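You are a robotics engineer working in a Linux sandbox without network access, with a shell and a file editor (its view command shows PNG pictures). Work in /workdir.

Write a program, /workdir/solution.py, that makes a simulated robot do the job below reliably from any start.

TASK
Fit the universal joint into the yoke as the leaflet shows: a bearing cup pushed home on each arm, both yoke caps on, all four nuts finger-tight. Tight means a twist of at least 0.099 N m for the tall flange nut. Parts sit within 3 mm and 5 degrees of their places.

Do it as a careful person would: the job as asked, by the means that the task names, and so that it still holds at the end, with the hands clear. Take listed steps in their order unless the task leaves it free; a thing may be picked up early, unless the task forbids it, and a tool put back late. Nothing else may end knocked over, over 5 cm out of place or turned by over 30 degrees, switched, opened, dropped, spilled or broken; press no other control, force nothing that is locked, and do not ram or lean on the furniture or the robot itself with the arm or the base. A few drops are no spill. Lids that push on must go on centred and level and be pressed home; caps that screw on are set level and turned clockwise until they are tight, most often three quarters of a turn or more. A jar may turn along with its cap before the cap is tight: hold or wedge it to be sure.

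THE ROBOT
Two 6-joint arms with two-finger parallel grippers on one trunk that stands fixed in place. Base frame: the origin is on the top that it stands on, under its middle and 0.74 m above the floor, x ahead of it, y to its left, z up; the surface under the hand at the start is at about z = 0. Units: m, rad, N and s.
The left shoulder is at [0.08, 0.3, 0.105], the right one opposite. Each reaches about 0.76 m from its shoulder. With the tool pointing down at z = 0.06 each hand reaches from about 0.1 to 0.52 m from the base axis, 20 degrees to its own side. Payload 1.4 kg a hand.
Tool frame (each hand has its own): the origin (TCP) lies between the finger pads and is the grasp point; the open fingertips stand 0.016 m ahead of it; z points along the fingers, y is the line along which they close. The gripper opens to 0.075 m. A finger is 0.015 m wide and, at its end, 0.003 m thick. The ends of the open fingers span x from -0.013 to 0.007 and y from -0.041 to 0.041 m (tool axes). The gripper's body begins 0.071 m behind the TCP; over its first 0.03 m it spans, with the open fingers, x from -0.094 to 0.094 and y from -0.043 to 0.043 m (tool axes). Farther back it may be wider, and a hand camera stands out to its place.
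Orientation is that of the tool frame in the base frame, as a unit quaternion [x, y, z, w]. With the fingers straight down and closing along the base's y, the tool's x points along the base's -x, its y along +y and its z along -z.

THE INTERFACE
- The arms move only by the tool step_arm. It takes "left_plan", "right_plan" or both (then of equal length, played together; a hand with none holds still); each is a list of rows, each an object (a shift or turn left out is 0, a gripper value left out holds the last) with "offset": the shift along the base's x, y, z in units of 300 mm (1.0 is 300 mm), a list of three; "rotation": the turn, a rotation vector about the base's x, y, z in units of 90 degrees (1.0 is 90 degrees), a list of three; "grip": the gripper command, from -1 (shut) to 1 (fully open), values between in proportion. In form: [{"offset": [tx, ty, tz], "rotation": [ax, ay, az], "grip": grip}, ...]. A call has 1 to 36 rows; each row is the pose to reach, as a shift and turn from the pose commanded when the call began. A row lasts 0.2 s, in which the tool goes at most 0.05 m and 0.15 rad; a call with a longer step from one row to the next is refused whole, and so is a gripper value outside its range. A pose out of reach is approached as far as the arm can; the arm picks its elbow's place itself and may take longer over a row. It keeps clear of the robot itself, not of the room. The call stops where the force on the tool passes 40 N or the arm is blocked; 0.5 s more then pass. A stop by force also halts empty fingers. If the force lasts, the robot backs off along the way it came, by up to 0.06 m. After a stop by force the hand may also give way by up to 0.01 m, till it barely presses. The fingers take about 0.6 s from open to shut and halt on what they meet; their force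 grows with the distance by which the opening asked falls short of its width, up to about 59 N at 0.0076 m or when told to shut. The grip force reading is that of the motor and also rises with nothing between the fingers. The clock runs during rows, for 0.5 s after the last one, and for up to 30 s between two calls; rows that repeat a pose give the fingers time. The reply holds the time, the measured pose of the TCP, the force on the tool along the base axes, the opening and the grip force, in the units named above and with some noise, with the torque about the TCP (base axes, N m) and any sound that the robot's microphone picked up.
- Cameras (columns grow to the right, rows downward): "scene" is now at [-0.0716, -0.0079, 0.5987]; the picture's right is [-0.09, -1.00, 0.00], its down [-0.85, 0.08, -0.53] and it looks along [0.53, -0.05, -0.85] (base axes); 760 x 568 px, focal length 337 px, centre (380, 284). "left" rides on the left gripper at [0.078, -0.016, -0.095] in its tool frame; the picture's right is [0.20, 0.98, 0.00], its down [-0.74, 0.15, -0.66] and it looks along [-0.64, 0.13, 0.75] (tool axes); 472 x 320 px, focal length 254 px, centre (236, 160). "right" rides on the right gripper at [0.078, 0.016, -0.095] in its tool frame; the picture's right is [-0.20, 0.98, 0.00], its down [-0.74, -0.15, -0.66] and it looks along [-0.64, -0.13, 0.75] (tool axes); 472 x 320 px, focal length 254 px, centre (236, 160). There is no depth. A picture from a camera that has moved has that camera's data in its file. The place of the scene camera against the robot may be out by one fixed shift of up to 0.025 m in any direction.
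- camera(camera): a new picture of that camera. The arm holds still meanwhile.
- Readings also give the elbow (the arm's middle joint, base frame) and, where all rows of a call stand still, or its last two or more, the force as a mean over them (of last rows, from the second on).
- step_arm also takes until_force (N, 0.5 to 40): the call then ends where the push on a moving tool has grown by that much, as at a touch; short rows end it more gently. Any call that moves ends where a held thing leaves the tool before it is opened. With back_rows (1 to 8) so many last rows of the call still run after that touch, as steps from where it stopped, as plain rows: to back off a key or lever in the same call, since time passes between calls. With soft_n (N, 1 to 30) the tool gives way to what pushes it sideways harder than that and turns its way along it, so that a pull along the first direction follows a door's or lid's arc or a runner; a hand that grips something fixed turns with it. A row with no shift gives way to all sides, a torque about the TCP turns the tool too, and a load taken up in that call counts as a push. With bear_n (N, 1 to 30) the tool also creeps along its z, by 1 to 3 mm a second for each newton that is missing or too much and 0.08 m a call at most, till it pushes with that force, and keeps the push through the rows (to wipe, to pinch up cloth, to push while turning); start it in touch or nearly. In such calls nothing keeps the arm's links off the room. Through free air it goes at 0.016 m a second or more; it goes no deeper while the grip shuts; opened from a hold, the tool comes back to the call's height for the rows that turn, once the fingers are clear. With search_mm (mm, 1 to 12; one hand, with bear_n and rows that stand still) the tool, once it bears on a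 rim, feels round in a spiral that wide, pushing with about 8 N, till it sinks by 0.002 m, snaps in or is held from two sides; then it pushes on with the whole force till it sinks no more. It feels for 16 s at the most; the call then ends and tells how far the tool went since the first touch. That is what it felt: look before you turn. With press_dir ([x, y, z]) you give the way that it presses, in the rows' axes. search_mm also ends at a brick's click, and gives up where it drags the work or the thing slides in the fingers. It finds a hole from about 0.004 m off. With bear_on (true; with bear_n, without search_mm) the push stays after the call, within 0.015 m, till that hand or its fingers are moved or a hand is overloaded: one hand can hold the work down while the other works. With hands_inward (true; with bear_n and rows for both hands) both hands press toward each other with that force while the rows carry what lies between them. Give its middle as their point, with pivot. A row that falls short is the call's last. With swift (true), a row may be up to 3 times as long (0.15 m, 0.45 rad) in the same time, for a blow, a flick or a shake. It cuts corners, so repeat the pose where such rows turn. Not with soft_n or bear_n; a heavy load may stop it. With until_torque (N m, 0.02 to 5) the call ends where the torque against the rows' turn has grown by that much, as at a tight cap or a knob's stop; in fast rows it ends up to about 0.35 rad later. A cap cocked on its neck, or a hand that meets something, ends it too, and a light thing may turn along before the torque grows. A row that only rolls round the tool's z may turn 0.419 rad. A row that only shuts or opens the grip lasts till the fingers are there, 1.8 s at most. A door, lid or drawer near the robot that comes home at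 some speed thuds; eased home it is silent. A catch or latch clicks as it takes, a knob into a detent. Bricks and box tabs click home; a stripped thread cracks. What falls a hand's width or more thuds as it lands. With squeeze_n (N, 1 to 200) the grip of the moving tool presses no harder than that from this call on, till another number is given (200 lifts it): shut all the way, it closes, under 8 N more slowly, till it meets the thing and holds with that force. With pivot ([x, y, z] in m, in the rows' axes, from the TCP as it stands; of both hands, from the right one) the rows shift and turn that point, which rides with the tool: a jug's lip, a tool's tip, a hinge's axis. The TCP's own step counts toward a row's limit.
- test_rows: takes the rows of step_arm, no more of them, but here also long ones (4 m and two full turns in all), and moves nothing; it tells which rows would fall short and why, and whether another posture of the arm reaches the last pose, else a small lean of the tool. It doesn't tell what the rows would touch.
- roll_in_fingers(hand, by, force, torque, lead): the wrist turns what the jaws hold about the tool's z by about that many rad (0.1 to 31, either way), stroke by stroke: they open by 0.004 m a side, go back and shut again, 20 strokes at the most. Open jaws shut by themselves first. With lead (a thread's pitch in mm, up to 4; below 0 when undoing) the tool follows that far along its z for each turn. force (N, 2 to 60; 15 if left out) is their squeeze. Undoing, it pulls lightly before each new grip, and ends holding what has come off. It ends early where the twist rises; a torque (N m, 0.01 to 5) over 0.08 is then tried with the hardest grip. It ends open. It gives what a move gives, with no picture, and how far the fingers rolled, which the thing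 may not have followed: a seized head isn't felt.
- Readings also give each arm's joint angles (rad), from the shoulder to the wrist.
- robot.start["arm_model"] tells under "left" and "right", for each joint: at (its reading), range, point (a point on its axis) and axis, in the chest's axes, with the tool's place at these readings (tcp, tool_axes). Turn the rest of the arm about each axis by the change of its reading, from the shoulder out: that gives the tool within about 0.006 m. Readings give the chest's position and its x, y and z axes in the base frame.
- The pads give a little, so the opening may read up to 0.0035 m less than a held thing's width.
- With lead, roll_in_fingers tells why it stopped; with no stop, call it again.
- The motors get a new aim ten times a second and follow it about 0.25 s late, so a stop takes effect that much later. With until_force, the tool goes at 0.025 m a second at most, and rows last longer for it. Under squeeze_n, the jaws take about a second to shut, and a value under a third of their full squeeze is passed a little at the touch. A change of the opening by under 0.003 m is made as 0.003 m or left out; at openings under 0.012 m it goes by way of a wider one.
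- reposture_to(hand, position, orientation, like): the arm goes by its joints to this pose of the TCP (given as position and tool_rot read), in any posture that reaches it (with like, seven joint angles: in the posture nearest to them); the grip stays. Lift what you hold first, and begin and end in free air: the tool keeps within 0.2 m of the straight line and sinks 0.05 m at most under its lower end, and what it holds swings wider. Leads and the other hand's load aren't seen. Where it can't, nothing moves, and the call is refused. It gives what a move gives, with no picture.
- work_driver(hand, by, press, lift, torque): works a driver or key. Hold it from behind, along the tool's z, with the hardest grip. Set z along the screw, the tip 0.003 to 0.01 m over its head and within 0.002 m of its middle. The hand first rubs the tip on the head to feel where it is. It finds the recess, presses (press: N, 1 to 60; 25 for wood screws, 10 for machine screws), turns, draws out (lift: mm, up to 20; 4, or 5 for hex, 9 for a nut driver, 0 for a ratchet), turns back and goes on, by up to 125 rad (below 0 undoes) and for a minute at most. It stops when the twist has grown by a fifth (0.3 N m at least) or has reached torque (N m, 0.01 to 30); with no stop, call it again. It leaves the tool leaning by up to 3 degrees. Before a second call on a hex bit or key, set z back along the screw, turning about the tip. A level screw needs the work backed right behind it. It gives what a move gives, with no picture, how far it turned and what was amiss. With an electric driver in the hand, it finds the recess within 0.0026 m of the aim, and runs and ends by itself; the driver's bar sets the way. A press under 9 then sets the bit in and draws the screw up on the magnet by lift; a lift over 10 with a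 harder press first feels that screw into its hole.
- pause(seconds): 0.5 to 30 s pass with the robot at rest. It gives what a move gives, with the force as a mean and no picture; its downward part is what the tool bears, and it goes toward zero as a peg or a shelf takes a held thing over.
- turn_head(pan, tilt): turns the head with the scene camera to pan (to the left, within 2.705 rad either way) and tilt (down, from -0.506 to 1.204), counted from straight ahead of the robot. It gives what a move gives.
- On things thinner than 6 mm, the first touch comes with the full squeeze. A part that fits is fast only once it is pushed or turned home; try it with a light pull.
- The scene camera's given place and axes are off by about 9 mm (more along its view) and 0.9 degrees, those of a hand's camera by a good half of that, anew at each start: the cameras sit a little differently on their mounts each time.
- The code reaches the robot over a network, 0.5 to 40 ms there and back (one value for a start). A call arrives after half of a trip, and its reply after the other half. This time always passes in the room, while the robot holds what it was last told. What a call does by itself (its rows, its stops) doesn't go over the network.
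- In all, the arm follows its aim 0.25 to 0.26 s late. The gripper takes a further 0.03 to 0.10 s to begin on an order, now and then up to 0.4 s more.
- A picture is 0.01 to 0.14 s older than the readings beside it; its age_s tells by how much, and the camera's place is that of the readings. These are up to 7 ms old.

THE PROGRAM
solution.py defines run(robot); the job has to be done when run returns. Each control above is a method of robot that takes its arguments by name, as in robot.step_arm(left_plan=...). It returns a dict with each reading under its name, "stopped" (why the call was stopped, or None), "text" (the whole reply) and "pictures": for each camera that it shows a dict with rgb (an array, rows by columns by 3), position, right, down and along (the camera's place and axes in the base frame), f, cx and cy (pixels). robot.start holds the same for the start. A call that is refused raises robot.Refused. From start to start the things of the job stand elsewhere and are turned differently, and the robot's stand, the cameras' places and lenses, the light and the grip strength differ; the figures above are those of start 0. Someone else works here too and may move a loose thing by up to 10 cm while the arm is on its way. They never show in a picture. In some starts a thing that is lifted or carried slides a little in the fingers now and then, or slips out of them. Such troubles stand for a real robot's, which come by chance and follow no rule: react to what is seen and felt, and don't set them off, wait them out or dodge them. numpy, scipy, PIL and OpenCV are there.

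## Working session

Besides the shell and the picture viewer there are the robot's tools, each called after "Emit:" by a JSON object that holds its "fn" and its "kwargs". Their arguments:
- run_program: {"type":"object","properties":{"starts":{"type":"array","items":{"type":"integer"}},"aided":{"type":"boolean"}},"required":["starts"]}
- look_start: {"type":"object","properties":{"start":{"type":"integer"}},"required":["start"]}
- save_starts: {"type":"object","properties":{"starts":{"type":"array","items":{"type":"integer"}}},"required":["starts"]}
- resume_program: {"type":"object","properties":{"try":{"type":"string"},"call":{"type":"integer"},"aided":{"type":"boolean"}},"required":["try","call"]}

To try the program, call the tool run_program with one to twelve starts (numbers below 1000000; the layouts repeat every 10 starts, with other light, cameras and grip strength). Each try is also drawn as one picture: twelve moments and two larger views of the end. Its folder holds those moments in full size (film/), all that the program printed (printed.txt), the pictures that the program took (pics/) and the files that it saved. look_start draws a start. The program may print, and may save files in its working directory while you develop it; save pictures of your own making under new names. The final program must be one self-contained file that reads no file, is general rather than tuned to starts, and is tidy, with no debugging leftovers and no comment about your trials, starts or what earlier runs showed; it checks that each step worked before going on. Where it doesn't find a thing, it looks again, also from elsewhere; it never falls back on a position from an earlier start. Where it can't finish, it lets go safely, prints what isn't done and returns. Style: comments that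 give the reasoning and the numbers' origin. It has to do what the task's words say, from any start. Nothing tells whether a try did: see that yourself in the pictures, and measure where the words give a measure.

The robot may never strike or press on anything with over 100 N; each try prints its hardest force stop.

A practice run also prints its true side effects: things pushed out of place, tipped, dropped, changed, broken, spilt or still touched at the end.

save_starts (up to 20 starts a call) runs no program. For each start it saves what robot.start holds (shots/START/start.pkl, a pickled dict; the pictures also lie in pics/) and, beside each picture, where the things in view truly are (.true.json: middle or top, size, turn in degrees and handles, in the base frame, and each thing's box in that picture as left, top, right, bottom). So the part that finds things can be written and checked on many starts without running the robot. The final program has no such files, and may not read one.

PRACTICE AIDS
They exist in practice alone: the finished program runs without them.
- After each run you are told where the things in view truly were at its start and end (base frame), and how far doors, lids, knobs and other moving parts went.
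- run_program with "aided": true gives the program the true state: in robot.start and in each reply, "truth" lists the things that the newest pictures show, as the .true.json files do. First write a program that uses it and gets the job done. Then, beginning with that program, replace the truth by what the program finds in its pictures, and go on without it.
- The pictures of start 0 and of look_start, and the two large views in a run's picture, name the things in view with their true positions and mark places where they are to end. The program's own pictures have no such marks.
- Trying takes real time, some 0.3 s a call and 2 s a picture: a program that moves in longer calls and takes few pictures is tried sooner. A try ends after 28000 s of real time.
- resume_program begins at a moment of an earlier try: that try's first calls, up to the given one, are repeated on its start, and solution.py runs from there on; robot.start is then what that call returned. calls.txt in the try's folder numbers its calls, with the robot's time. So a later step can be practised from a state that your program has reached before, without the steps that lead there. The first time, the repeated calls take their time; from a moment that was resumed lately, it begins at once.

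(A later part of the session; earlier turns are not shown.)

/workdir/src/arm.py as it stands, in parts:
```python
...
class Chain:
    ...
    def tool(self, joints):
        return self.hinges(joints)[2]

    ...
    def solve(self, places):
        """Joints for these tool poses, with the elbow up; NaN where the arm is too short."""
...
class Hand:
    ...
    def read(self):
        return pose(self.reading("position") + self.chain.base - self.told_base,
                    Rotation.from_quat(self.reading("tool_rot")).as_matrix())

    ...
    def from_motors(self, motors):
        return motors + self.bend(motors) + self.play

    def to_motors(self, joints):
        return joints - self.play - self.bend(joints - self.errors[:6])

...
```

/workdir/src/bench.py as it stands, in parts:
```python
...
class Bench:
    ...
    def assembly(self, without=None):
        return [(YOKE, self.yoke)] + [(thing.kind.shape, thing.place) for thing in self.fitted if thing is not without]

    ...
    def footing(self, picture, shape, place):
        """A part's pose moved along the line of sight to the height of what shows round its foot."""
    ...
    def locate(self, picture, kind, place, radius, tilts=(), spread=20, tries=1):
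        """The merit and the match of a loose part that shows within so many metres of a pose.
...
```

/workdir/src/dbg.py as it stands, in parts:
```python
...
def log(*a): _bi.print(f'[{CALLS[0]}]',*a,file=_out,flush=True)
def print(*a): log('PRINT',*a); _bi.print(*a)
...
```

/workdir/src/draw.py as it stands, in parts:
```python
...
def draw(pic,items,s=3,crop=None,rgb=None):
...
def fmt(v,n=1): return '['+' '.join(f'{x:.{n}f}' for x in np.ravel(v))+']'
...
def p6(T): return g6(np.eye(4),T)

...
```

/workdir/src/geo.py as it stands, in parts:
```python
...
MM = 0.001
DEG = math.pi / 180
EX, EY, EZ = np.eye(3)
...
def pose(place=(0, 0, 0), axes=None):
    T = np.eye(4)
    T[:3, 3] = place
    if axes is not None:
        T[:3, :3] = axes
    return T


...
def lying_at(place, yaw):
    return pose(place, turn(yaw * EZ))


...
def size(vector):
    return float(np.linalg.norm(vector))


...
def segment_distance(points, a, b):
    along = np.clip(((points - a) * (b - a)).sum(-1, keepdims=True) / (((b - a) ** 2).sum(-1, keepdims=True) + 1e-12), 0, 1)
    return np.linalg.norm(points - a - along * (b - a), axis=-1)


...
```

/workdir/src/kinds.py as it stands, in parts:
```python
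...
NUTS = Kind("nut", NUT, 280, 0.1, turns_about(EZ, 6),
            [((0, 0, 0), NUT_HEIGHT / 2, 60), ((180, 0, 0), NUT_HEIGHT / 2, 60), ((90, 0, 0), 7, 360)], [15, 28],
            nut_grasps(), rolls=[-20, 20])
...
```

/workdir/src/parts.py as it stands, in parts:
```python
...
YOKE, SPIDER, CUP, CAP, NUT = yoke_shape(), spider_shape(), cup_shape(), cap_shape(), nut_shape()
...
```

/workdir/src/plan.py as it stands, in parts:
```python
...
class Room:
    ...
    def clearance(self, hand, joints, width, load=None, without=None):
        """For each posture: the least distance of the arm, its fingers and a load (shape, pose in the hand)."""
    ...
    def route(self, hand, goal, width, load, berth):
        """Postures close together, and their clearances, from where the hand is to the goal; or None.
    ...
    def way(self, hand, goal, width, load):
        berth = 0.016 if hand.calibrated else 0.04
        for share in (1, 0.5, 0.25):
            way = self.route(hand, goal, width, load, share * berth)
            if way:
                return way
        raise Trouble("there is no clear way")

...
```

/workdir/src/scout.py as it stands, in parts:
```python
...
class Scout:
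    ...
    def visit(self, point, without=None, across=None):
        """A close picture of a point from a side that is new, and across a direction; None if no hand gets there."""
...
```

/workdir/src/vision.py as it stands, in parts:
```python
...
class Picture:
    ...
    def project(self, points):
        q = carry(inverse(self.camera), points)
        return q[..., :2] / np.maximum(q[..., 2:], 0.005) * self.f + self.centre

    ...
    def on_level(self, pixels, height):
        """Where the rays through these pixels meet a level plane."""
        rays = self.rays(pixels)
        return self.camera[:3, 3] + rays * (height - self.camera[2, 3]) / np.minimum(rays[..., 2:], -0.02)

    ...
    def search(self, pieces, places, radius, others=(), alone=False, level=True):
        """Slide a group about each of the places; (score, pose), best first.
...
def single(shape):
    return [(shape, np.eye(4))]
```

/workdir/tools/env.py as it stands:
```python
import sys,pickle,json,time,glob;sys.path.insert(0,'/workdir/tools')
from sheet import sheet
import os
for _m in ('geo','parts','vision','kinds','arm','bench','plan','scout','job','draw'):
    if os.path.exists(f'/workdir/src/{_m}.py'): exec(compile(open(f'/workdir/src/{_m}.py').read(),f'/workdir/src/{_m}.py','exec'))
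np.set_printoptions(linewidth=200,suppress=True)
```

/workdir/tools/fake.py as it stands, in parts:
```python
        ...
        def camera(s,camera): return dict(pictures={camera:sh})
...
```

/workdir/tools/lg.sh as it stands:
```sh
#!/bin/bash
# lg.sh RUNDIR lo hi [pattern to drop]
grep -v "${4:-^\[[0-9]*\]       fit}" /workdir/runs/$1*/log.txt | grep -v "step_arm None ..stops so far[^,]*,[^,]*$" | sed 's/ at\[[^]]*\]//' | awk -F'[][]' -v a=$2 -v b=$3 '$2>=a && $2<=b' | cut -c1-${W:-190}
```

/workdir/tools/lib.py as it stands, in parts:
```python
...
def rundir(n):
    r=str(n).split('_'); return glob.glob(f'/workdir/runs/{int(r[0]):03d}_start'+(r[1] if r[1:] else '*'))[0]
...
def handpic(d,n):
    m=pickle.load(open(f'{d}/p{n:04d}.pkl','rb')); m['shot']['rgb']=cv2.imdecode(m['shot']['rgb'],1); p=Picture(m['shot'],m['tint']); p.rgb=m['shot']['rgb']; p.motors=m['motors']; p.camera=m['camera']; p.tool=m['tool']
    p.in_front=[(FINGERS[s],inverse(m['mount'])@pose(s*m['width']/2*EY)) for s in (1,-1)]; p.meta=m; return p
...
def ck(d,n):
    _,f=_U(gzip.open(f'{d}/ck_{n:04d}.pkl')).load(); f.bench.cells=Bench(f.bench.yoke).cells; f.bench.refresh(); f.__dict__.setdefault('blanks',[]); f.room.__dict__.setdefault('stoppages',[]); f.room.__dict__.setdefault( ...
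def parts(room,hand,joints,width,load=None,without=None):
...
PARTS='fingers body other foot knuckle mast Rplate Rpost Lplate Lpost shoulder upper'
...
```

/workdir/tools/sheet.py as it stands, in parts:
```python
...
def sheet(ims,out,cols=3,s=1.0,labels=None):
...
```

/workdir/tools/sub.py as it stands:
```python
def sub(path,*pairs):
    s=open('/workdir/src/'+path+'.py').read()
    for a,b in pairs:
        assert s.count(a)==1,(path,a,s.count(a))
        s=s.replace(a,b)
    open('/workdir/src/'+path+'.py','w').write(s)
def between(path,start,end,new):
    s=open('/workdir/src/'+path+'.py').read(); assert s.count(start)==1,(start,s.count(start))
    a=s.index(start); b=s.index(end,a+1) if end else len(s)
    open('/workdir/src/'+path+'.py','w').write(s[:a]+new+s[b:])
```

```bash
cd /workdir; cat > tools/t61.py <<'E'
exec(open('/workdir/tools/lib.py').read())
ims=[];lab=[]
def lastck(d,n): return max(int(p[-8:-4]) for p in glob.glob(d+'/ck_*.pkl') if int(p[-8:-4])<=n)
for r,n,pt in [('39_21',849,(246,-224.5,8)),('39_21',851,(246,-224.5,8)),('39_21',873,(246,-224.5,8)),('39_21',895,(246,-224.5,8)),('39_21',944,(124,-38,8)),('39_21',960,(124,-38,8)),('39_21',962,(124,-38,8)),('39_20',1172,(163,-150,8))]:
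    d=rundir(r); f=ck(d,lastck(d,n)); b=f.bench; p=handpic(d,n); point=np.array(pt)*MM
    pixel=p.project(point); radius=int(0.022*p.f/size(point-p.camera[:3,3])); found=[]; kind=NUTS
    for rest,period in kind.looks:
        foot=p.on_level(pixel,rest[2,3]+0.004)-rest[2,3]*EZ
        places=[lying_at(foot,yaw)@rest for yaw in np.arange(0,period,10*DEG)]
        found+=p.search(single(kind.shape),places,radius,b.assembly(),alone=True)[:2]
    res=[]
    for sc,start in sorted(found,key=lambda e:-e[0])[:6]:
        start=b.footing(p,kind.shape,start); merit,m=b.locate(p,kind,start,0.003)
        if m: res.append((merit,m.share,sc,m.place,m.count))
    res.sort(key=lambda e:-e[0]); print(r,n,[(round(a,2),round(s,2),round(sc,2),c,round(T[2,2],1)) for a,s,sc,T,c in res])
    c=p.project(res[0][3][:3,3]); im=draw(p,[(NUT,res[0][3])],7,crop=(c[0]-28,c[1]-28,c[0]+28,c[1]+28),rgb=p.rgb); ims.append(cv2.resize(im,(392,392))); lab.append(f'{n} {res[0][0]:.2f}')
sheet(ims,'/workdir/v/a.png',4,1,lab)
E
python3 tools/t61.py
```

```text
39_21 849 [(1.1, 0.72, 0.39, 80, np.float64(-0.0)), (0.99, 0.64, 0.36, 79, np.float64(-0.0)), (0.92, 0.59, 0.36, 79, np.float64(-0.0)), (0.92, 0.58, 0.37, 80, np.float64(-0.0)), (0.88, 0.56, 0.36, 67, np.float64(0.0)), (0.87, 0.54, 0.35, 80, np.float64(-0.0))]
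39_21 851 [(0.77, 0.55, 0.21, 65, np.float64(0.0)), (0.7, 0.49, 0.22, 65, np.float64(0.0)), (0.69, 0.56, 0.17, 67, np.float64(0.0)), (0.63, 0.44, 0.19, 65, np.float64(0.0)), (0.6, 0.42, 0.18, 65, np.float64(-0.0)), (0.53, 0.37, 0.17, 79, np.float64(-0.0))]
39_21 873 [(1.07, 0.74, 0.34, 67, np.float64(0.0)), (0.99, 0.67, 0.34, 66, np.float64(0.0)), (0.95, 0.63, 0.34, 66, np.float64(0.0)), (0.91, 0.58, 0.37, 66, np.float64(0.0)), (0.91, 0.6, 0.34, 65, np.float64(0.0)), (0.82, 0.48, 0.35, 65, np.float64(0.0))]
39_21 895 [(1.1, 0.81, 0.27, 75, np.float64(-0.0)), (1.1, 0.81, 0.29, 75, np.float64(-0.0)), (1.05, 0.76, 0.25, 73, np.float64(-0.0)), (1.02, 0.72, 0.27, 73, np.float64(-0.0)), (0.9, 0.64, 0.25, 73, np.float64(-0.0)), (0.74, 0.52, 0.26, 81, np.float64(0.0))]
39_21 944 [(1.07, 0.82, 0.24, 65, np.float64(-0.0)), (1.01, 0.76, 0.25, 65, np.float64(0.0)), (0.85, 0.62, 0.23, 66, np.float64(-0.0)), (0.84, 0.61, 0.21, 66, np.float64(0.0)), (0.82, 0.63, 0.19, 67, np.float64(0.0)), (0.79, 0.58, 0.21, 67, np.float64(0.0))]
39_21 960 [(0.81, 0.62, 0.21, 91, np.float64(0.0)), (0.81, 0.61, 0.18, 91, np.float64(0.0)), (0.77, 0.57, 0.18, 89, np.float64(0.0)), (0.75, 0.54, 0.21, 79, np.float64(0.0)), (0.69, 0.54, 0.17, 78, np.float64(-0.0)), (0.66, 0.47, 0.18, 79, np.float64(-0.0))]
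39_21 962 [(1.14, 0.88, 0.29, 69, np.float64(0.0)), (1.07, 0.79, 0.25, 73, np.float64(0.0)), (0.96, 0.72, 0.24, 70, np.float64(0.0)), (0.88, 0.61, 0.25, 71, np.float64(0.0)), (0.82, 0.64, 0.23, 79, np.float64(-0.0)), (0.82, 0.62, 0.22, 80, np.float64(0.0))]
39_20 1172 [(0.93, 0.6, 0.38, 86, np.float64(0.0)), (0.88, 0.52, 0.31, 88, np.float64(0.0)), (0.88, 0.56, 0.33, 79, np.float64(-0.0)), (0.86, 0.54, 0.31, 79, np.float64(-0.0)), (0.75, 0.47, 0.32, 89, np.float64(0.0)), (0.71, 0.4, 0.34, 88, np.float64(0.0))]
```

View /workdir/v/a.png

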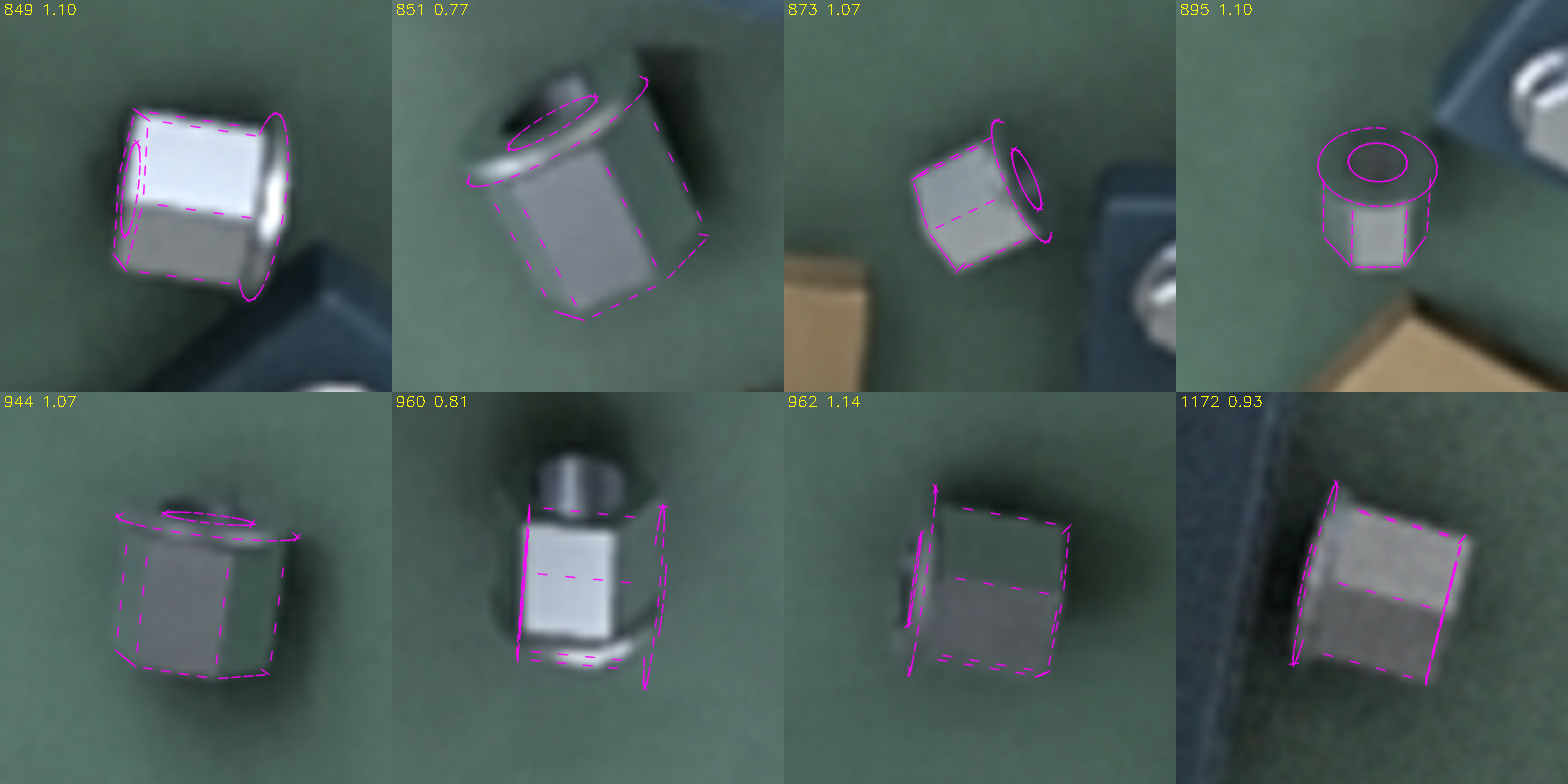

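```bash
cd /workdir; W=170 tools/lg.sh 039_start20 1160 1300 | grep "visit\|travel\|PRINT\|> pick\|identify" | head -70; W=170 tools/lg.sh 039_start23 18 30 | grep "visit\|travel\|PRINT\|> pick\|identify\|calibrate"
```

```text
[1161] > pick t=2052.5 real=1932
[1161] > visit [320.8 -243.7 8.0] t=2052.5 real=1932
[1163]    travel ->  (0.4s) right miss[0.0 -1.6 0.4 0.2 -0.0 0.6] q=[23 4 112 63 -0 -58] w=74.9 g=0.0 F=[1.0, -0.4, 1.0] M=[-0.01, 0.04, 0.01]
[1164]    identify  [320.8 -243.7 8.0] 1.0000 ->  (4.7s) 
[1164] > visit [398.9 -298.9 8.0] t=2057.8 real=1941
[1165]    travel ->  (0.1s) right miss[1.3 -0.7 0.0 -0.1 -0.2 -0.2] q=[8 21 92 67 0 -52] w=74.9 g=0.1 F=[-5.3, -1.8, -1.1] M=[-0.02, -0.05, 0.02]
[1166]    identify  [428.0 -325.8 8.0] 0.9930 ->  (4.7s) 
[1168] > visit [471.5 -360.0 8.0] t=2070.8 real=1953
[1169]    travel ->  (0.1s) right miss[-2.9 2.4 -1.3 0.3 0.0 -0.9] q=[8 27 88 64 15 -91] w=74.9 g=0.0 F=[-4.8, -1.3, -1.0] M=[0.06, 0.0, -0.05]
[1170]    identify  [479.3 -358.0 8.0] 0.9860 ->  (4.8s) 
[1170] > visit [163.4 -150.5 8.0] t=2073.3 real=1960
[1171]    travel ->  (13.9s) right miss[1.5 -0.6 1.3 -0.4 -0.5 0.8] q=[92 -14 134 66 14 -68] w=74.9 g=0.0 F=[0.4, 1.8, 0.9] M=[-0.03, -0.04, 0.03]
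[1172]    identify  [166.1 -149.3 8.0] 0.9790 -> cup[162.2 -145.0 13.3 0.0 0.0 45.0] truth [48 -3 53] y-45.0 t90 (4.6s) 
[1172] > visit [251.3 -327.7 8.0] t=2099.3 real=1990
[1173]    travel ->  (14.4s) right miss[0.3 -0.0 -0.5 -0.1 -0.5 -0.5] q=[9 -16 131 65 0 -71] w=74.9 g=0.1 F=[0.0, 0.7, 1.3] M=[-0.08, -0.03, -0.03]
[1174]    identify  [251.3 -327.7 8.0] 0.9720 ->  (4.8s) 
[1174] > visit [486.9 -132.6 8.0] t=2123.4 real=2021
[1175]    travel ->  (0.1s) right miss[-1.4 -1.5 -0.6 -0.2 0.9 0.6] q=[31 18 93 52 6 -71] w=74.9 g=0.1 F=[-3.5, -1.9, -0.6] M=[0.02, 0.08, 0.0]
[1176]    identify  [486.9 -132.6 8.0] 0.9650 ->  (4.9s) 
[1178] > visit [253.1 -328.5 8.0] t=2137.6 real=2034
[1179]    travel ->  (0.1s) right miss[1.6 2.3 -1.3 -0.1 0.0 0.0] q=[13 -1 122 64 20 14] w=74.9 g=0.0 F=[2.7, 2.4, 0.7] M=[0.05, 0.0, 0.04]
[1180]    identify  [248.0 -324.0 8.0] 0.9580 ->  (5.0s) 
[1180] > visit [353.0 -298.5 8.0] t=2142.6 real=2043
[1181]    travel ->  (0.1s) right miss[-0.4 -2.1 1.8 -0.7 -0.1 -0.2] q=[-2 15 99 65 1 18] w=74.9 g=0.1 F=[-3.2, 1.0, -1.5] M=[-0.03, -0.03, 0.03]
[1182]    identify  [353.6 -300.0 8.0] 0.9510 ->  (5.1s) 
[1182] > visit [401.5 -331.5 8.0] t=2150.0 real=2052
[1183]    travel ->  (0.1s) right miss[-1.9 1.9 0.1 0.7 -0.0 0.4] q=[-3 13 101 62 14 76] w=74.9 g=0.1 F=[4.2, 0.9, 1.6] M=[0.03, 0.01, 0.04]
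[1184]    identify  [374.0 -312.7 8.0] 0.9440 ->  (4.8s) 
[1184] > visit [199.8 -457.4 8.0] t=2158.3 real=2063
[1185]    travel ->  (0.1s) right miss[1.2 -2.4 -0.9 -0.7 0.4 -0.3] q=[-63 -13 128 64 1 77] w=74.9 g=0.0 F=[1.0, -2.6, 0.3] M=[-0.05, 0.04, 0.0]
[1186]    identify  [199.8 -457.4 8.0] 0.9370 ->  (4.3s) 
[1188] > visit [470.8 -359.1 8.0] t=2171.8 real=2076
[1189]    travel ->  (0.1s) right miss[0.0 2.4 1.5 0.8 0.6 -0.3] q=[-11 9 110 38 5 66] w=74.9 g=0.0 F=[-5.5, 0.3, -0.4] M=[0.04, 0.06, -0.04]
[1190]    identify  [465.7 -357.7 8.0] 0.9300 ->  (4.9s) 
[1190] > visit [283.2 -477.6 8.0] t=2175.3 real=2084
[1191]    travel ->  (0.1s) right miss[0.1 -0.3 -1.0 -0.7 0.1 0.6] q=[-49 5 112 63 1 71] w=74.9 g=0.1 F=[-0.5, -0.4, -0.5] M=[-0.04, 0.05, 0.01]
[1192]    identify  [283.2 -477.6 8.0] 0.9230 ->  (4.3s) 
[1192] > visit [428.7 324.9 8.0] t=2183.4 real=2094
[1193]    travel ->  (0.1s) right miss[0.2 0.0 0.4 -0.1 0.2 -0.8] q=[-31 24 73 82 -2 -3] w=74.9 g=0.1 F=[-1.1, 0.1, -1.1] M=[0.01, 0.02, -0.02]
[1194]    travel ->  (0.3s) left miss[-1.1 1.0 -0.6 -0.1 0.2 0.5] q=[9 -34 147 23 6 6] w=74.9 g=0.0 F=[-2.5, -1.7, -2.2] M=[0.02, -0.02, 0.08]
[1195]    identify  [428.7 324.9 8.0] 0.9160 ->  (4.6s) 
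[1195] > visit [203.3 -123.3 8.0] t=2197.2 real=2109
[1195] PRINT Working on the fourth nut: there is no clear way.
[1195] > pick t=2197.2 real=2133
[1195] > visit [92.0 -216.0 8.0] t=2197.2 real=2133
[1195] PRINT Working on the fourth nut: there is no clear way.
[1195] > pick t=2197.2 real=2159
[1195] > visit [92.0 -216.0 8.0] t=2197.2 real=2159
[1195] PRINT Working on the fourth nut: there is no clear way.
[1195] > pick t=2197.2 real=2184
[1195] > visit [92.0 -216.0 8.0] t=2197.2 real=2184
[1195] PRINT Working on the fourth nut: there is no clear way.
[1195] > pick t=2197.2 real=2210
[1195] > visit [92.0 -216.0 8.0] t=2197.2 real=2210
[1195] PRINT Working on the fourth nut: there is no clear way.
[1195] > pick t=2197.2 real=2234
[1195] > visit [92.0 -216.0 8.0] t=2197.2 real=2234
[1195] PRINT Working on the fourth nut: there is no clear way.
[1195] > pick t=2197.2 real=2259
[1195] > visit [92.0 -216.0 8.0] t=2197.2 real=2259
[1195] PRINT Working on the fourth nut: there is no clear way.
[1195] > pick t=2197.2 real=2283
[1195] > visit [92.0 -216.0 8.0] t=2197.2 real=2283
[1195] PRINT Working on the fourth nut: there is no clear way.
[1195] > pick t=2197.2 real=2309
[1195] > visit [92.0 -216.0 8.0] t=2197.2 real=2309
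[1195] PRINT Working on the fourth nut: there is no clear way.
[1195] > pick t=2197.2 real=2333
[1195] > visit [92.0 -216.0 8.0] t=2197.2 real=2333
[1197]    travel ->  (22.8s) left miss[1.3 1.5 -0.2 0.3 -0.7 -0.1] q=[-71 8 114 22 23 -84] w=74.9 g=0.0 F=[-1.1, 4.5, -0.9] M=[0.05, -0.02, -0.02]
[18]    travel ->  (0.3s) right miss[1.2 -1.7 -0.9 -0.5 0.1 0.3] q=[-4 11 110 70 -8 35] w=75.0 g=0.2 F=[-1.5, 0.0, 1.3] M=[-0.05, 0.01, 0.02]
[19]    identify  [268.0 -264.0 8.0] 1.0000 ->  (2.5s) 
[19] > visit [404.3 -354.0 8.0] t=52.8 real=52
[20]    travel ->  (0.1s) right miss[-1.6 2.4 0.5 0.8 -0.1 -0.7] q=[-11 27 83 69 -1 30] w=75.0 g=0.1 F=[-4.7, 1.6, -1.1] M=[0.0, 0.0, 0.01]
[21]    identify  [405.9 -358.7 8.0] 0.9930 -> cup[396.2 -368.0 21.3 0.0 0.0 42.2] truth [4 9 1] y-46.0 t90 (3.3s) 
[23] > visit [76.0 -216.0 8.0] t=62.8 real=65
[24]    travel ->  (2.7s) right miss[0.1 -0.0 -1.2 0.3 0.2 0.4] q=[89 1 127 75 11 28] w=75.0 g=0.1 F=[0.6, 2.6, -0.4] M=[0.01, 0.1, 0.02]
[25]    identify  [76.0 -216.0 8.0] 0.9860 ->  (2.8s) 
[25] > visit [188.0 -344.0 8.0] t=71.5 real=76
[25] PRINT Working on the spider: there is no clear way.
[25] > pick t=71.5 real=95
[25] > visit [188.0 -344.0 8.0] t=71.5 real=95
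[25] PRINT Working on the spider: there is no clear way.
[25] > pick t=71.5 real=112
[25] > visit [188.0 -344.0 8.0] t=71.5 real=112
[25] PRINT Working on the spider: there is no clear way.
[25] > pick t=71.5 real=131
[25] > visit [188.0 -344.0 8.0] t=71.5 real=131
[26]    travel ->  (16.0s) right miss[-1.0 -3.3 2.6 -0.2 0.4 0.5] q=[-9 9 117 77 10 30] w=75.0 g=0.0 F=[-4.1, -0.6, -0.8] M=[-0.05, -0.02, 0.06]
[27]    identify  [179.4 -362.8 8.0] 1.0000 -> spider[177.0 -362.9 12.0 0.0 0.0 40.5] truth [6 5 0] y131.0 t0 (3.5s) 
[29]    travel ->  (0.2s) right miss[-0.9 0.8 -0.8 -0.0 0.2 -0.6] q=[-0 -20 136 64 0 -40] w=29.9 g=0.0 F=[1.0, 0.6, 1.7] M=[-0.02, 0.06, -0.02]
[30]    identify  [177.0 -362.9 12.0] -> spider[180.8 -361.4 12.0 0.0 0.0 40.5] truth [2 4 0] y131.0 t0 (2.5s) 
```

```bash
cd /workdir; cat > tools/t62.py <<'E'
exec(open('/workdir/tools/lib.py').read())
cases=[]
for r,n,pt in [('39_23',25,(188,-344,8)),('39_20',1195,(92,-216,8)),('39_20',1195,(203,-123,8)),('39_20',1248,(92,-216,8))]:
    d=rundir(r); f=ck(d,n); point=np.array(pt)*MM; f.visits=[]
    class Stop(Exception): pass
    def go(hand,tool,width=None):
        q=hand.chain.solve(tool); h=f.busy
        if hand is not h: q=h.from_motors(h.home); print('park')
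        print(r,n,h.side,fmt(h.joints/DEG,0),'->',fmt(q/DEG,0),p6(h.place),p6(h.chain.tool(q)))
        P=parts(f.room,h,np.linspace(h.joints,q,12),0.075); print(PARTS)
        for row in P: print('   ',fmt(row,0))
        raise Stop
    f.go=go
    try: f.visit(point)
    except Stop: pass
print(f.hands[0].chain.limits/DEG)
E
python3 tools/t62.py
```

```text
39_23 25 right [89 1 127 75 11 28] -> [-8 9 118 77 9 31] [70.1 -186.8 59.8 90.6 -147.7 37.3] [217.8 -343.1 61.0 -50.6 -149.8 19.1]
fingers body other foot knuckle mast Rplate Rpost Lplate Lpost shoulder upper
    [29 56 224 30 32 24 13 62 179 221 44 41]
    [27 37 230 48 55 69 18 65 185 227 47 43]
    [5 14 238 75 80 97 21 68 205 247 50 46]
    [0 7 235 97 101 117 28 71 236 278 53 49]
    [5 7 244 120 126 142 38 74 275 317 56 51]
    [-0 -5 264 147 152 159 50 78 319 362 60 54]
    [-4 -14 292 174 166 175 64 80 342 406 62 56]
    [-4 -6 327 190 184 194 78 83 369 427 65 59]
    [-4 -13 367 209 205 216 91 86 388 442 67 62]
    [-6 9 407 230 228 239 93 89 407 461 70 64]
    [11 27 441 252 251 262 91 91 428 483 73 67]
    [30 54 460 274 275 286 87 94 451 507 75 69]
39_20 1195 left [9 -34 147 23 6 6] -> [-71 8 114 21 23 -84] [315.1 321.8 81.6 -0.6 135.2 0.1] [92.7 -134.2 115.2 7.5 -155.7 56.7]
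fingers body other foot knuckle mast Rplate Rpost Lplate Lpost shoulder upper
    [22 21 548 279 289 226 482 547 62 47 25 40]
    [-10 -11 542 258 267 240 452 516 77 62 40 55]
    [-43 -32 507 237 244 251 420 482 89 82 60 75]
    [-29 -43 470 215 219 232 387 446 99 104 84 99]
    [-49 -48 430 194 194 206 353 409 114 130 109 124]
    [-28 -31 389 174 170 179 319 371 134 156 136 151]
    [7 3 346 156 147 154 287 334 157 181 164 172]
    [46 41 302 142 127 130 245 285 182 190 192 179]
    [30 77 258 133 111 107 199 235 198 198 211 186]
    [31 74 216 128 102 86 152 184 207 206 223 192]
    [44 46 177 97 97 68 105 134 219 212 234 197]
    [52 39 146 72 63 57 64 89 234 218 246 201]
39_20 1195 left [9 -34 147 23 6 6] -> [-55 -9 131 20 21 -88] [315.1 321.8 81.6 -0.6 135.2 0.1] [175.7 -45.9 115.2 35.6 -157.6 61.5]
fingers body other foot knuckle mast Rplate Rpost Lplate Lpost shoulder upper
    [22 21 548 279 289 226 482 547 62 47 25 40]
    [-2 -3 547 257 266 236 453 517 71 57 35 50]
    [-27 -25 518 235 243 245 423 486 78 71 49 64]
    [-39 -35 487 214 220 234 394 455 84 88 68 83]
    [-25 -34 454 195 197 210 366 424 95 108 88 103]
    [-37 -33 421 177 176 187 338 394 110 129 110 125]
    [-26 -33 390 163 157 167 313 365 129 151 132 146]
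    [-2 -7 360 153 142 148 290 338 150 157 153 150]
    [28 20 332 146 130 132 270 313 155 162 159 155]
    [56 32 307 142 122 117 239 282 157 167 166 159]
    [38 40 280 130 117 103 208 247 162 172 172 164]
    [37 54 252 101 108 92 174 214 170 176 178 168]
39_20 1248 left [9 -35 147 23 6 6] -> [-71 8 114 21 23 -84] [312.5 323.3 82.0 -0.8 135.2 0.1] [92.7 -134.2 115.2 7.5 -155.7 56.7]
fingers body other foot knuckle mast Rplate Rpost Lplate Lpost shoulder upper
    [24 24 547 278 289 223 482 548 60 45 22 37]
    [-7 -8 543 258 267 238 453 517 76 60 38 53]
    [-41 -29 508 237 244 250 421 483 87 80 58 73]
    [-27 -41 471 216 219 233 388 447 98 102 82 97]
    [-49 -49 432 194 195 206 355 410 113 128 107 122]
    [-29 -31 391 175 170 180 321 373 133 155 135 150]
    [6 2 348 157 148 155 288 335 156 181 163 171]
    [46 41 304 143 128 131 246 286 182 189 191 179]
    [31 77 259 133 112 107 200 236 198 198 210 185]
    [31 75 216 129 102 86 153 185 207 206 222 191]
    [44 46 177 98 98 69 105 135 219 212 234 197]
    [50 39 146 72 63 57 64 89 234 218 246 201]
[[-148.0001551   -88.0000148    20.05352283  -88.0000148   -87.99980434 -118.00008495]
 [ 173.00002258  118.00008495  175.00021824   88.0000148    88.00022526  118.00008495]]
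```

```bash
cd /workdir; cp -r src old/src040a; cat > tools/t63.py <<'E'
exec(open('/workdir/tools/lib.py').read())
import re
def lastck(d,n): return max([int(p[-8:-4]) for p in glob.glob(d+'/ck_*.pkl') if int(p[-8:-4])<=n],default=None)
Q=[('39_23',25,'right',[89,1,127,75,11,28],[-8,9,118,77,9,31],0.075,99),('39_20',1195,'left',[9,-34,147,23,6,6],[-71,8,114,21,23,-84],0.075,99),('39_20',1195,'left',[9,-34,147,23,6,6],[-55,-9,131,20,21,-88],0.075,99)]
for r in ('39_20','39_21','39_23','39_25','35_10','35_12','35_13','35_16'):
    d=rundir(r); last={}
    for l in open(d+'/log.txt'):
        m=re.match(r'\[(\d+)\]    travel ->  \(([\d.]+)s\) (\w+) miss.* q=\[([-\d ]+)\].* w=([\d.]+)',l)
        if m:
            n,t,s,q,w=int(m[1]),float(m[2]),m[3],[int(x) for x in m[4].split()],float(m[5])/1e3
            if s in last and t>float(sys.argv[1]) and n>30: Q.append((r,lastck(d,n),s,last[s],q,w,t))
            last[s]=q
tot=0;fails=0;L=0
for r,n,s,a,b,w,t in Q:
    f=ck(rundir(r),n); h=f.hands[s=='left']; h.calibrated=True; a,b=np.array(a)*DEG,np.array(b)*DEG
    if f.room.clearance(h,[a,b],w).min()<0.001: continue
    h.play=np.zeros(6); h.play=a-h.joints; assert size(h.joints-a)<1e-6; 
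    keep=h.margin; lim=h.chain.limits
    h.margin=lambda j:np.nan_to_num(np.minimum(j-lim[0],lim[1]-j).min(-1),nan=-9)
    t0=time.process_time()
    try: J,C=f.room.way(h,b,w,None); T=h.chain.tool(J); ln=np.linalg.norm(np.diff(T[:,:3,3],axis=0),axis=1).sum(); res=f'len {ln*1e3:.0f} zmax {T[:,2,3].max()*1e3:.0f} medclear {np.median(C)*1e3:.0f} minmid {C[len(C)//4:3*len(C)//4].min()*1e3:.0f}'; L+=ln
    except Trouble: res='FAIL'; fails+=1
    dt=time.process_time()-t0; tot+=dt
    if dt>2 or t>4: print(r,n,s,fmt(a/DEG,0),fmt(b/DEG,0),f'was {t} now {dt:.1f}',res)
print(len(Q),'total',tot,'fails',fails,'len',L)
E
python3 tools/t63.py 1.0
```

```text
39_23 25 right [89 1 127 75 11 28] [-8 9 118 77 9 31] was 99 now 15.8 FAIL
39_20 1195 left [9 -34 147 23 6 6] [-71 8 114 21 23 -84] was 99 now 21.5 len 596 zmax 168 medclear 21 minmid 4
39_20 1195 left [9 -34 147 23 6 6] [-55 -9 131 20 21 -88] was 99 now 18.1 len 463 zmax 157 medclear 14 minmid 6
39_20 31 right [59 2 122 20 17 22] [30 -22 129 51 -34 -52] was 7.0 now 1.0 len 258 zmax 195 medclear 34 minmid 25
39_20 321 right [-31 -1 135 41 -39 98] [87 25 102 82 28 -40] was 3.8 now 3.2 len 452 zmax 159 medclear 45 minmid 38
39_20 601 right [70 -26 129 63 19 -76] [1 -2 130 50 -38 39] was 7.1 now 6.7 len 231 zmax 149 medclear 30 minmid 16
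39_20 1161 right [8 27 88 64 15 -91] [92 -14 134 66 14 -68] was 13.9 now 7.7 len 490 zmax 139 medclear 38 minmid 23
39_20 1161 right [92 -14 134 66 14 -68] [9 -16 131 65 0 -71] was 14.4 now 4.2 len 255 zmax 125 medclear 27 minmid 20
39_20 1195 left [9 -34 147 23 6 6] [-71 8 114 22 23 -84] was 22.8 now 22.5 len 594 zmax 167 medclear 21 minmid 5
39_20 1195 left [-49 53 51 44 25 -57] [0 -9 74 87 1 -1] was 1.9 now 2.0 len 610 zmax 331 medclear 48 minmid 18
39_20 1195 right [8 -3 126 66 -39 -15] [72 26 90 74 11 -47] was 8.5 now 4.5 len 331 zmax 198 medclear 30 minmid 25
39_21 325 right [23 14 100 56 -3 -18] [46 -18 129 59 0 1] was 3.0 now 2.8 len 292 zmax 170 medclear 36 minmid 17
39_21 904 right [21 -9 128 53 6 33] [72 4 115 52 7 41] was 22.2 now 19.8 len 353 zmax 178 medclear 29 minmid 8
39_21 912 right [72 4 115 52 7 41] [-30 25 72 81 -1 1] was 3.6 now 3.1 len 631 zmax 137 medclear 44 minmid 18
39_21 956 right [-2 12 113 73 -16 92] [65 13 112 72 -19 100] was 19.4 now 9.7 len 400 zmax 163 medclear 26 minmid 15
39_21 1034 right [-16 -8 135 65 -40 5] [71 14 102 64 -1 11] was 8.3 now 7.7 len 294 zmax 154 medclear 28 minmid 22
39_23 37 right [0 -20 136 64 0 -40] [37 -1 111 69 -1 -7] was 4.1 now 2.3 len 222 zmax 135 medclear 26 minmid 18
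39_23 136 right [-21 22 91 67 0 115] [67 -13 127 67 0 -68] was 5.8 now 5.0 len 446 zmax 151 medclear 38 minmid 28
39_23 430 right [74 17 98 50 -19 80] [97 26 90 40 0 -35] was 6.4 now 6.0 len 207 zmax 170 medclear 18 minmid 11
39_25 96 right [81 36 88 49 38 -101] [16 -15 140 29 -55 -60] was 11.4 now 12.0 len 346 zmax 141 medclear 30 minmid 23
39_25 99 right [16 -15 140 29 -55 -60] [81 35 89 49 37 -101] was 10.3 now 5.1 len 364 zmax 159 medclear 32 minmid 21
39_25 124 right [66 19 103 20 14 17] [6 -7 145 34 -48 101] was 4.1 now 3.5 len 319 zmax 137 medclear 23 minmid 16
39_25 273 right [60 -8 127 61 0 90] [39 29 77 73 1 39] was 4.2 now 3.0 len 345 zmax 202 medclear 39 minmid 26
39_25 312 right [95 -18 129 78 -12 54] [-133 -11 133 71 8 -32] was 7.6 now 8.6 len 735 zmax 147 medclear 26 minmid 15
39_25 312 right [36 33 77 64 -19 16] [46 1 127 74 11 26] was 3.3 now 7.5 len 372 zmax 164 medclear 28 minmid 14
39_25 349 right [-15 -2 120 52 -3 -16] [58 5 109 61 9 59] was 3.7 now 3.1 len 358 zmax 83 medclear 34 minmid 25
35_10 178 right [-17 22 90 67 0 107] [71 2 113 66 -1 -64] was 5.4 now 3.2 len 503 zmax 173 medclear 47 minmid 27
35_10 716 right [74 -25 138 67 -1 -106] [-21 26 72 83 -1 -4] was 2.4 now 2.7 len 471 zmax 156 medclear 53 minmid 41
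35_10 722 left [0 -8 73 87 0 0] [-81 31 81 50 -1 50] was 3.5 now 10.5 len 612 zmax 322 medclear 47 minmid 45
35_10 725 left [-92 29 88 48 -20 73] [0 -8 74 86 -1 1] was 3.9 now 5.0 len 644 zmax 340 medclear 50 minmid 45
35_10 877 right [11 -14 131 64 0 -70] [75 -25 137 67 0 -105] was 5.1 now 4.6 len 316 zmax 163 medclear 35 minmid 17
35_10 877 right [75 -25 137 67 0 -105] [-21 25 75 81 -1 -4] was 2.8 now 3.4 len 471 zmax 155 medclear 48 minmid 39
35_10 877 left [0 -8 74 86 -1 1] [-81 26 90 41 -1 47] was 12.6 now 10.6 len 614 zmax 317 medclear 40 minmid 34
35_10 888 left [-92 29 89 48 -20 73] [2 -8 72 87 1 2] was 3.8 now 3.2 len 635 zmax 332 medclear 55 minmid 47
35_10 904 right [-3 -1 120 61 0 36] [51 -10 119 71 0 31] was 4.9 now 4.8 len 320 zmax 194 medclear 42 minmid 23
35_10 904 right [-18 24 93 46 -9 63] [75 -24 137 67 0 -105] was 5.0 now 6.7 len 548 zmax 137 medclear 28 minmid 18
35_10 925 right [75 -24 137 67 0 -105] [12 -20 134 66 0 -88] was 9.1 now 13.7 len 199 zmax 81 medclear 9 minmid 6
35_10 935 right [63 -27 130 66 11 42] [90 -11 134 63 13 -69] was 6.4 now 4.3 len 123 zmax 121 medclear 21 minmid 17
35_10 935 right [90 -11 134 63 13 -69] [22 -1 115 63 15 -99] was 6.3 now 2.8 len 398 zmax 183 medclear 46 minmid 30
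35_10 935 right [-4 14 107 54 14 -103] [78 4 114 62 0 -83] was 12.3 now 2.5 len 548 zmax 166 medclear 37 minmid 22
35_10 935 right [78 4 114 62 0 -83] [11 -18 134 64 0 -89] was 11.3 now 4.9 len 426 zmax 199 medclear 38 minmid 26
35_12 249 right [58 -10 128 62 0 88] [33 25 84 71 0 33] was 6.2 now 3.9 len 291 zmax 150 medclear 32 minmid 24
35_12 594 right [-13 -4 126 62 14 -72] [78 -3 124 60 15 -82] was 2.4 now 2.4 len 451 zmax 157 medclear 42 minmid 29
35_13 372 right [77 -10 130 74 38 112] [-41 25 74 82 -2 0] was 11.5 now 3.7 len 578 zmax 136 medclear 53 minmid 27
35_13 410 right [-21 21 93 66 0 115] [67 -13 126 68 0 -68] was 7.3 now 2.5 len 455 zmax 99 medclear 32 minmid 20
35_13 496 left [-10 -9 73 85 3 -16] [-76 20 103 11 17 -33] was 1.6 now 2.1 len 571 zmax 325 medclear 37 minmid 33
35_13 496 left [-76 20 103 11 17 -33] [-10 -9 74 85 3 -16] was 2.3 now 2.5 len 576 zmax 309 medclear 47 minmid 41
35_13 496 left [-10 -9 74 85 3 -16] [-46 33 78 62 41 -34] was 4.3 now 0.4 len 397 zmax 294 medclear 43 minmid 20
35_16 282 right [-27 -1 117 55 -4 -26] [41 -30 135 67 7 41] was 6.8 now 1.6 len 304 zmax 131 medclear 29 minmid 17
91 total 339.854486334 fails 1 len 33.47070770036433
```

```bash
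cd /workdir; cat tools/sub.py; python3 - <<'E'
exec(open('/workdir/tools/sub.py').read())
between('plan','    def route(','    def way(','''    def route(self, hand, goal, width, load, berth):
        """Postures close together, and their clearances, from where the hand is to the goal; or None.

        The shortest way through random postures near the straight one and above it. A leg is only checked
        once a way uses it; if it is blocked, legs that pass near that spot become dearer. Near the two ends
        the way need not be clearer than they are.
        """
        start, chance = hand.joints, self.chance
        ends = hand.chain.tool(np.array([start, goal]))[:, :3, 3]
        ends_clear = self.clearance(hand, [start, goal], width, load)

        def spare(joints):
            clear = self.clearance(hand, joints, width, load)
            away = np.linalg.norm(hand.chain.tool(joints)[:, None, :3, 3] - ends, axis=-1)
            return clear, clear - np.minimum(berth, (ends_clear - MM + 7 * min(berth, 0.016) * away).min(1))

        def marked(joints):
            return np.c_[joints * [0.2, 0.15, 0.12, 0.08, 0.08, 0.05], hand.chain.tool(joints)[:, :3, 3]]

        shares = np.clip(chance.uniform(-0.5, 1.5, (400, 1)), 0, 1)
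        noise = chance.normal(size=(400, 6)) * [0.15, 0.35, 0.35, 0.3, 0.1, 0.15] * chance.uniform(0.1, 1.3, (400, 1))
        noise[::2, 1:3] = -1.5 * np.abs(noise[::2, 1:3])        # shoulder back and elbow open: both lift the hand
        raised = hand.chain.solve([pose(z * EZ) @ hand.chain.tool(end) for end in (start, goal) for z in (0.02, 0.05, 0.09)])
        nodes = np.vstack([raised[np.isfinite(raised).all(1)], start + shares * (goal - start) + noise])
        nodes = hand.from_motors(np.clip(hand.to_motors(nodes), *(hand.chain.limits + [[0.07], [-0.07]])))
        nodes = np.vstack([start, goal, nodes[spare(nodes)[1] > 0][:140]])
        marks = marked(nodes)
        lengths = np.linalg.norm(marks[:, None] - marks, axis=-1)
        costs, legs = lengths * (1 + 0.5 * lengths) + 0.08, {}
        for _ in range(150):
            total, before = dijkstra(costs, indices=1, return_predecessors=True)
            if not np.isfinite(total[0]):
                break
            a, way = 0, []
            while a != 1:
                b = before[a]
                if (a, b) not in legs:
                    joints = np.linspace(nodes[a], nodes[b], 2 + int(lengths[a, b] / 0.008))[1:]
                    clear, room = spare(joints)
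                    if room.min() < 0:
                        passing = segment_distance(marked(joints)[room.argmin()], marks[:, None], marks)
                        costs += (costs > 0) * 0.15 * np.exp(-(passing / 0.04) ** 2)
                        costs[a, b] = costs[b, a] = 0       # no leg
                        break
                    legs[a, b] = joints, clear
                way.append(legs[a, b])
                a = b
            else:
                return tuple(np.concatenate(column) for column in zip(*way))
        return None

''')
E
sed -i 's/    h.margin=lambda.*/    h.to_motors=lambda j:j; j0=h.joints; fm=h.from_motors; mo=h.motors; h.from_motors=lambda m,fm=fm,mo=mo,a=a:(a if m.shape==(6,) and size(m-mo)<1e-9 else m)/' tools/t63.py; python3 tools/t63.py 1.0
```

```text
def sub(path,*pairs):
    s=open('/workdir/src/'+path+'.py').read()
    for a,b in pairs:
        assert s.count(a)==1,(path,a,s.count(a))
        s=s.replace(a,b)
    open('/workdir/src/'+path+'.py','w').write(s)
def between(path,start,end,new):
    s=open('/workdir/src/'+path+'.py').read(); assert s.count(start)==1,(start,s.count(start))
    a=s.index(start); b=s.index(end,a+1) if end else len(s)
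    open('/workdir/src/'+path+'.py','w').write(s[:a]+new+s[b:])
39_23 25 right [89 1 127 75 11 28] [-8 9 118 77 9 31] was 99 now 0.4 len 364 zmax 191 medclear 32 minmid 24
39_20 1195 left [9 -34 147 23 6 6] [-71 8 114 21 23 -84] was 99 now 14.0 len 792 zmax 308 medclear 24 minmid 6
39_20 1195 left [9 -34 147 23 6 6] [-55 -9 131 20 21 -88] was 99 now 9.3 len 583 zmax 226 medclear 13 minmid 6
39_20 31 right [59 2 122 20 17 22] [30 -22 129 51 -34 -52] was 7.0 now 0.3 len 265 zmax 147 medclear 41 minmid 31
39_20 601 right [70 -26 129 63 19 -76] [1 -2 130 50 -38 39] was 7.1 now 0.4 len 237 zmax 202 medclear 38 minmid 38
39_20 1161 right [8 27 88 64 15 -91] [92 -14 134 66 14 -68] was 13.9 now 0.8 len 525 zmax 156 medclear 37 minmid 22
39_20 1161 right [92 -14 134 66 14 -68] [9 -16 131 65 0 -71] was 14.4 now 0.5 len 400 zmax 209 medclear 55 minmid 47
39_20 1195 left [9 -34 147 23 6 6] [-71 8 114 22 23 -84] was 22.8 now 13.3 len 790 zmax 308 medclear 24 minmid 6
39_20 1195 right [8 -3 126 66 -39 -15] [72 26 90 74 11 -47] was 8.5 now 0.7 len 423 zmax 183 medclear 60 minmid 60
39_21 904 right [21 -9 128 53 6 33] [72 4 115 52 7 41] was 22.2 now 0.5 len 404 zmax 171 medclear 45 minmid 36
39_21 956 right [-2 12 113 73 -16 92] [65 13 112 72 -19 100] was 19.4 now 0.6 len 507 zmax 130 medclear 27 minmid 19
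39_21 1034 right [-16 -8 135 65 -40 5] [71 14 102 64 -1 11] was 8.3 now 0.6 len 348 zmax 182 medclear 38 minmid 35
39_23 37 right [0 -20 136 64 0 -40] [37 -1 111 69 -1 -7] was 4.1 now 0.4 len 365 zmax 100 medclear 42 minmid 35
39_23 136 right [-21 22 91 67 0 115] [67 -13 127 67 0 -68] was 5.8 now 0.6 len 527 zmax 103 medclear 51 minmid 48
39_23 430 right [74 17 98 50 -19 80] [97 26 90 40 0 -35] was 6.4 now 0.3 len 265 zmax 165 medclear 30 minmid 24
39_25 96 right [81 36 88 49 38 -101] [16 -15 140 29 -55 -60] was 11.4 now 0.7 len 517 zmax 156 medclear 60 minmid 59
39_25 99 right [16 -15 140 29 -55 -60] [81 35 89 49 37 -101] was 10.3 now 0.5 len 368 zmax 169 medclear 35 minmid 16
39_25 124 right [66 19 103 20 14 17] [6 -7 145 34 -48 101] was 4.1 now 0.4 len 426 zmax 185 medclear 47 minmid 37
39_25 273 right [60 -8 127 61 0 90] [39 29 77 73 1 39] was 4.2 now 0.5 len 350 zmax 174 medclear 42 minmid 33
39_25 312 right [95 -18 129 78 -12 54] [-133 -11 133 71 8 -32] was 7.6 now 6.1 len 791 zmax 131 medclear 31 minmid 22
35_10 178 right [-17 22 90 67 0 107] [71 2 113 66 -1 -64] was 5.4 now 0.4 len 497 zmax 99 medclear 33 minmid 17
35_10 877 right [11 -14 131 64 0 -70] [75 -25 137 67 0 -105] was 5.1 now 0.5 len 341 zmax 170 medclear 51 minmid 47
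35_10 877 left [0 -8 74 86 -1 1] [-81 26 90 41 -1 47] was 12.6 now 0.6 len 679 zmax 330 medclear 41 minmid 27
35_10 904 right [-3 -1 120 61 0 36] [51 -10 119 71 0 31] was 4.9 now 0.5 len 280 zmax 179 medclear 38 minmid 23
35_10 904 right [-18 24 93 46 -9 63] [75 -24 137 67 0 -105] was 5.0 now 0.7 len 570 zmax 159 medclear 50 minmid 42
35_10 925 right [75 -24 137 67 0 -105] [12 -20 134 66 0 -88] was 9.1 now 0.5 len 315 zmax 169 medclear 41 minmid 32
35_10 935 right [63 -27 130 66 11 42] [90 -11 134 63 13 -69] was 6.4 now 0.5 len 202 zmax 146 medclear 28 minmid 20
35_10 935 right [90 -11 134 63 13 -69] [22 -1 115 63 15 -99] was 6.3 now 0.5 len 381 zmax 174 medclear 47 minmid 30
35_10 935 right [-4 14 107 54 14 -103] [78 4 114 62 0 -83] was 12.3 now 0.6 len 579 zmax 199 medclear 57 minmid 46
35_10 935 right [78 4 114 62 0 -83] [11 -18 134 64 0 -89] was 11.3 now 0.5 len 415 zmax 161 medclear 49 minmid 41
35_12 249 right [58 -10 128 62 0 88] [33 25 84 71 0 33] was 6.2 now 0.5 len 368 zmax 173 medclear 51 minmid 37
35_13 372 right [77 -10 130 74 38 112] [-41 25 74 82 -2 0] was 11.5 now 0.6 len 575 zmax 214 medclear 96 minmid 46
35_13 410 right [-21 21 93 66 0 115] [67 -13 126 68 0 -68] was 7.3 now 0.4 len 500 zmax 110 medclear 50 minmid 49
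35_13 496 left [-10 -9 74 85 3 -16] [-46 33 78 62 41 -34] was 4.3 now 0.3 len 432 zmax 298 medclear 46 minmid 28
35_16 282 right [-27 -1 117 55 -4 -26] [41 -30 135 67 7 41] was 6.8 now 0.5 len 331 zmax 154 medclear 38 minmid 34
91 total 77.95767311200007 fails 0 len 37.13701405194909
```

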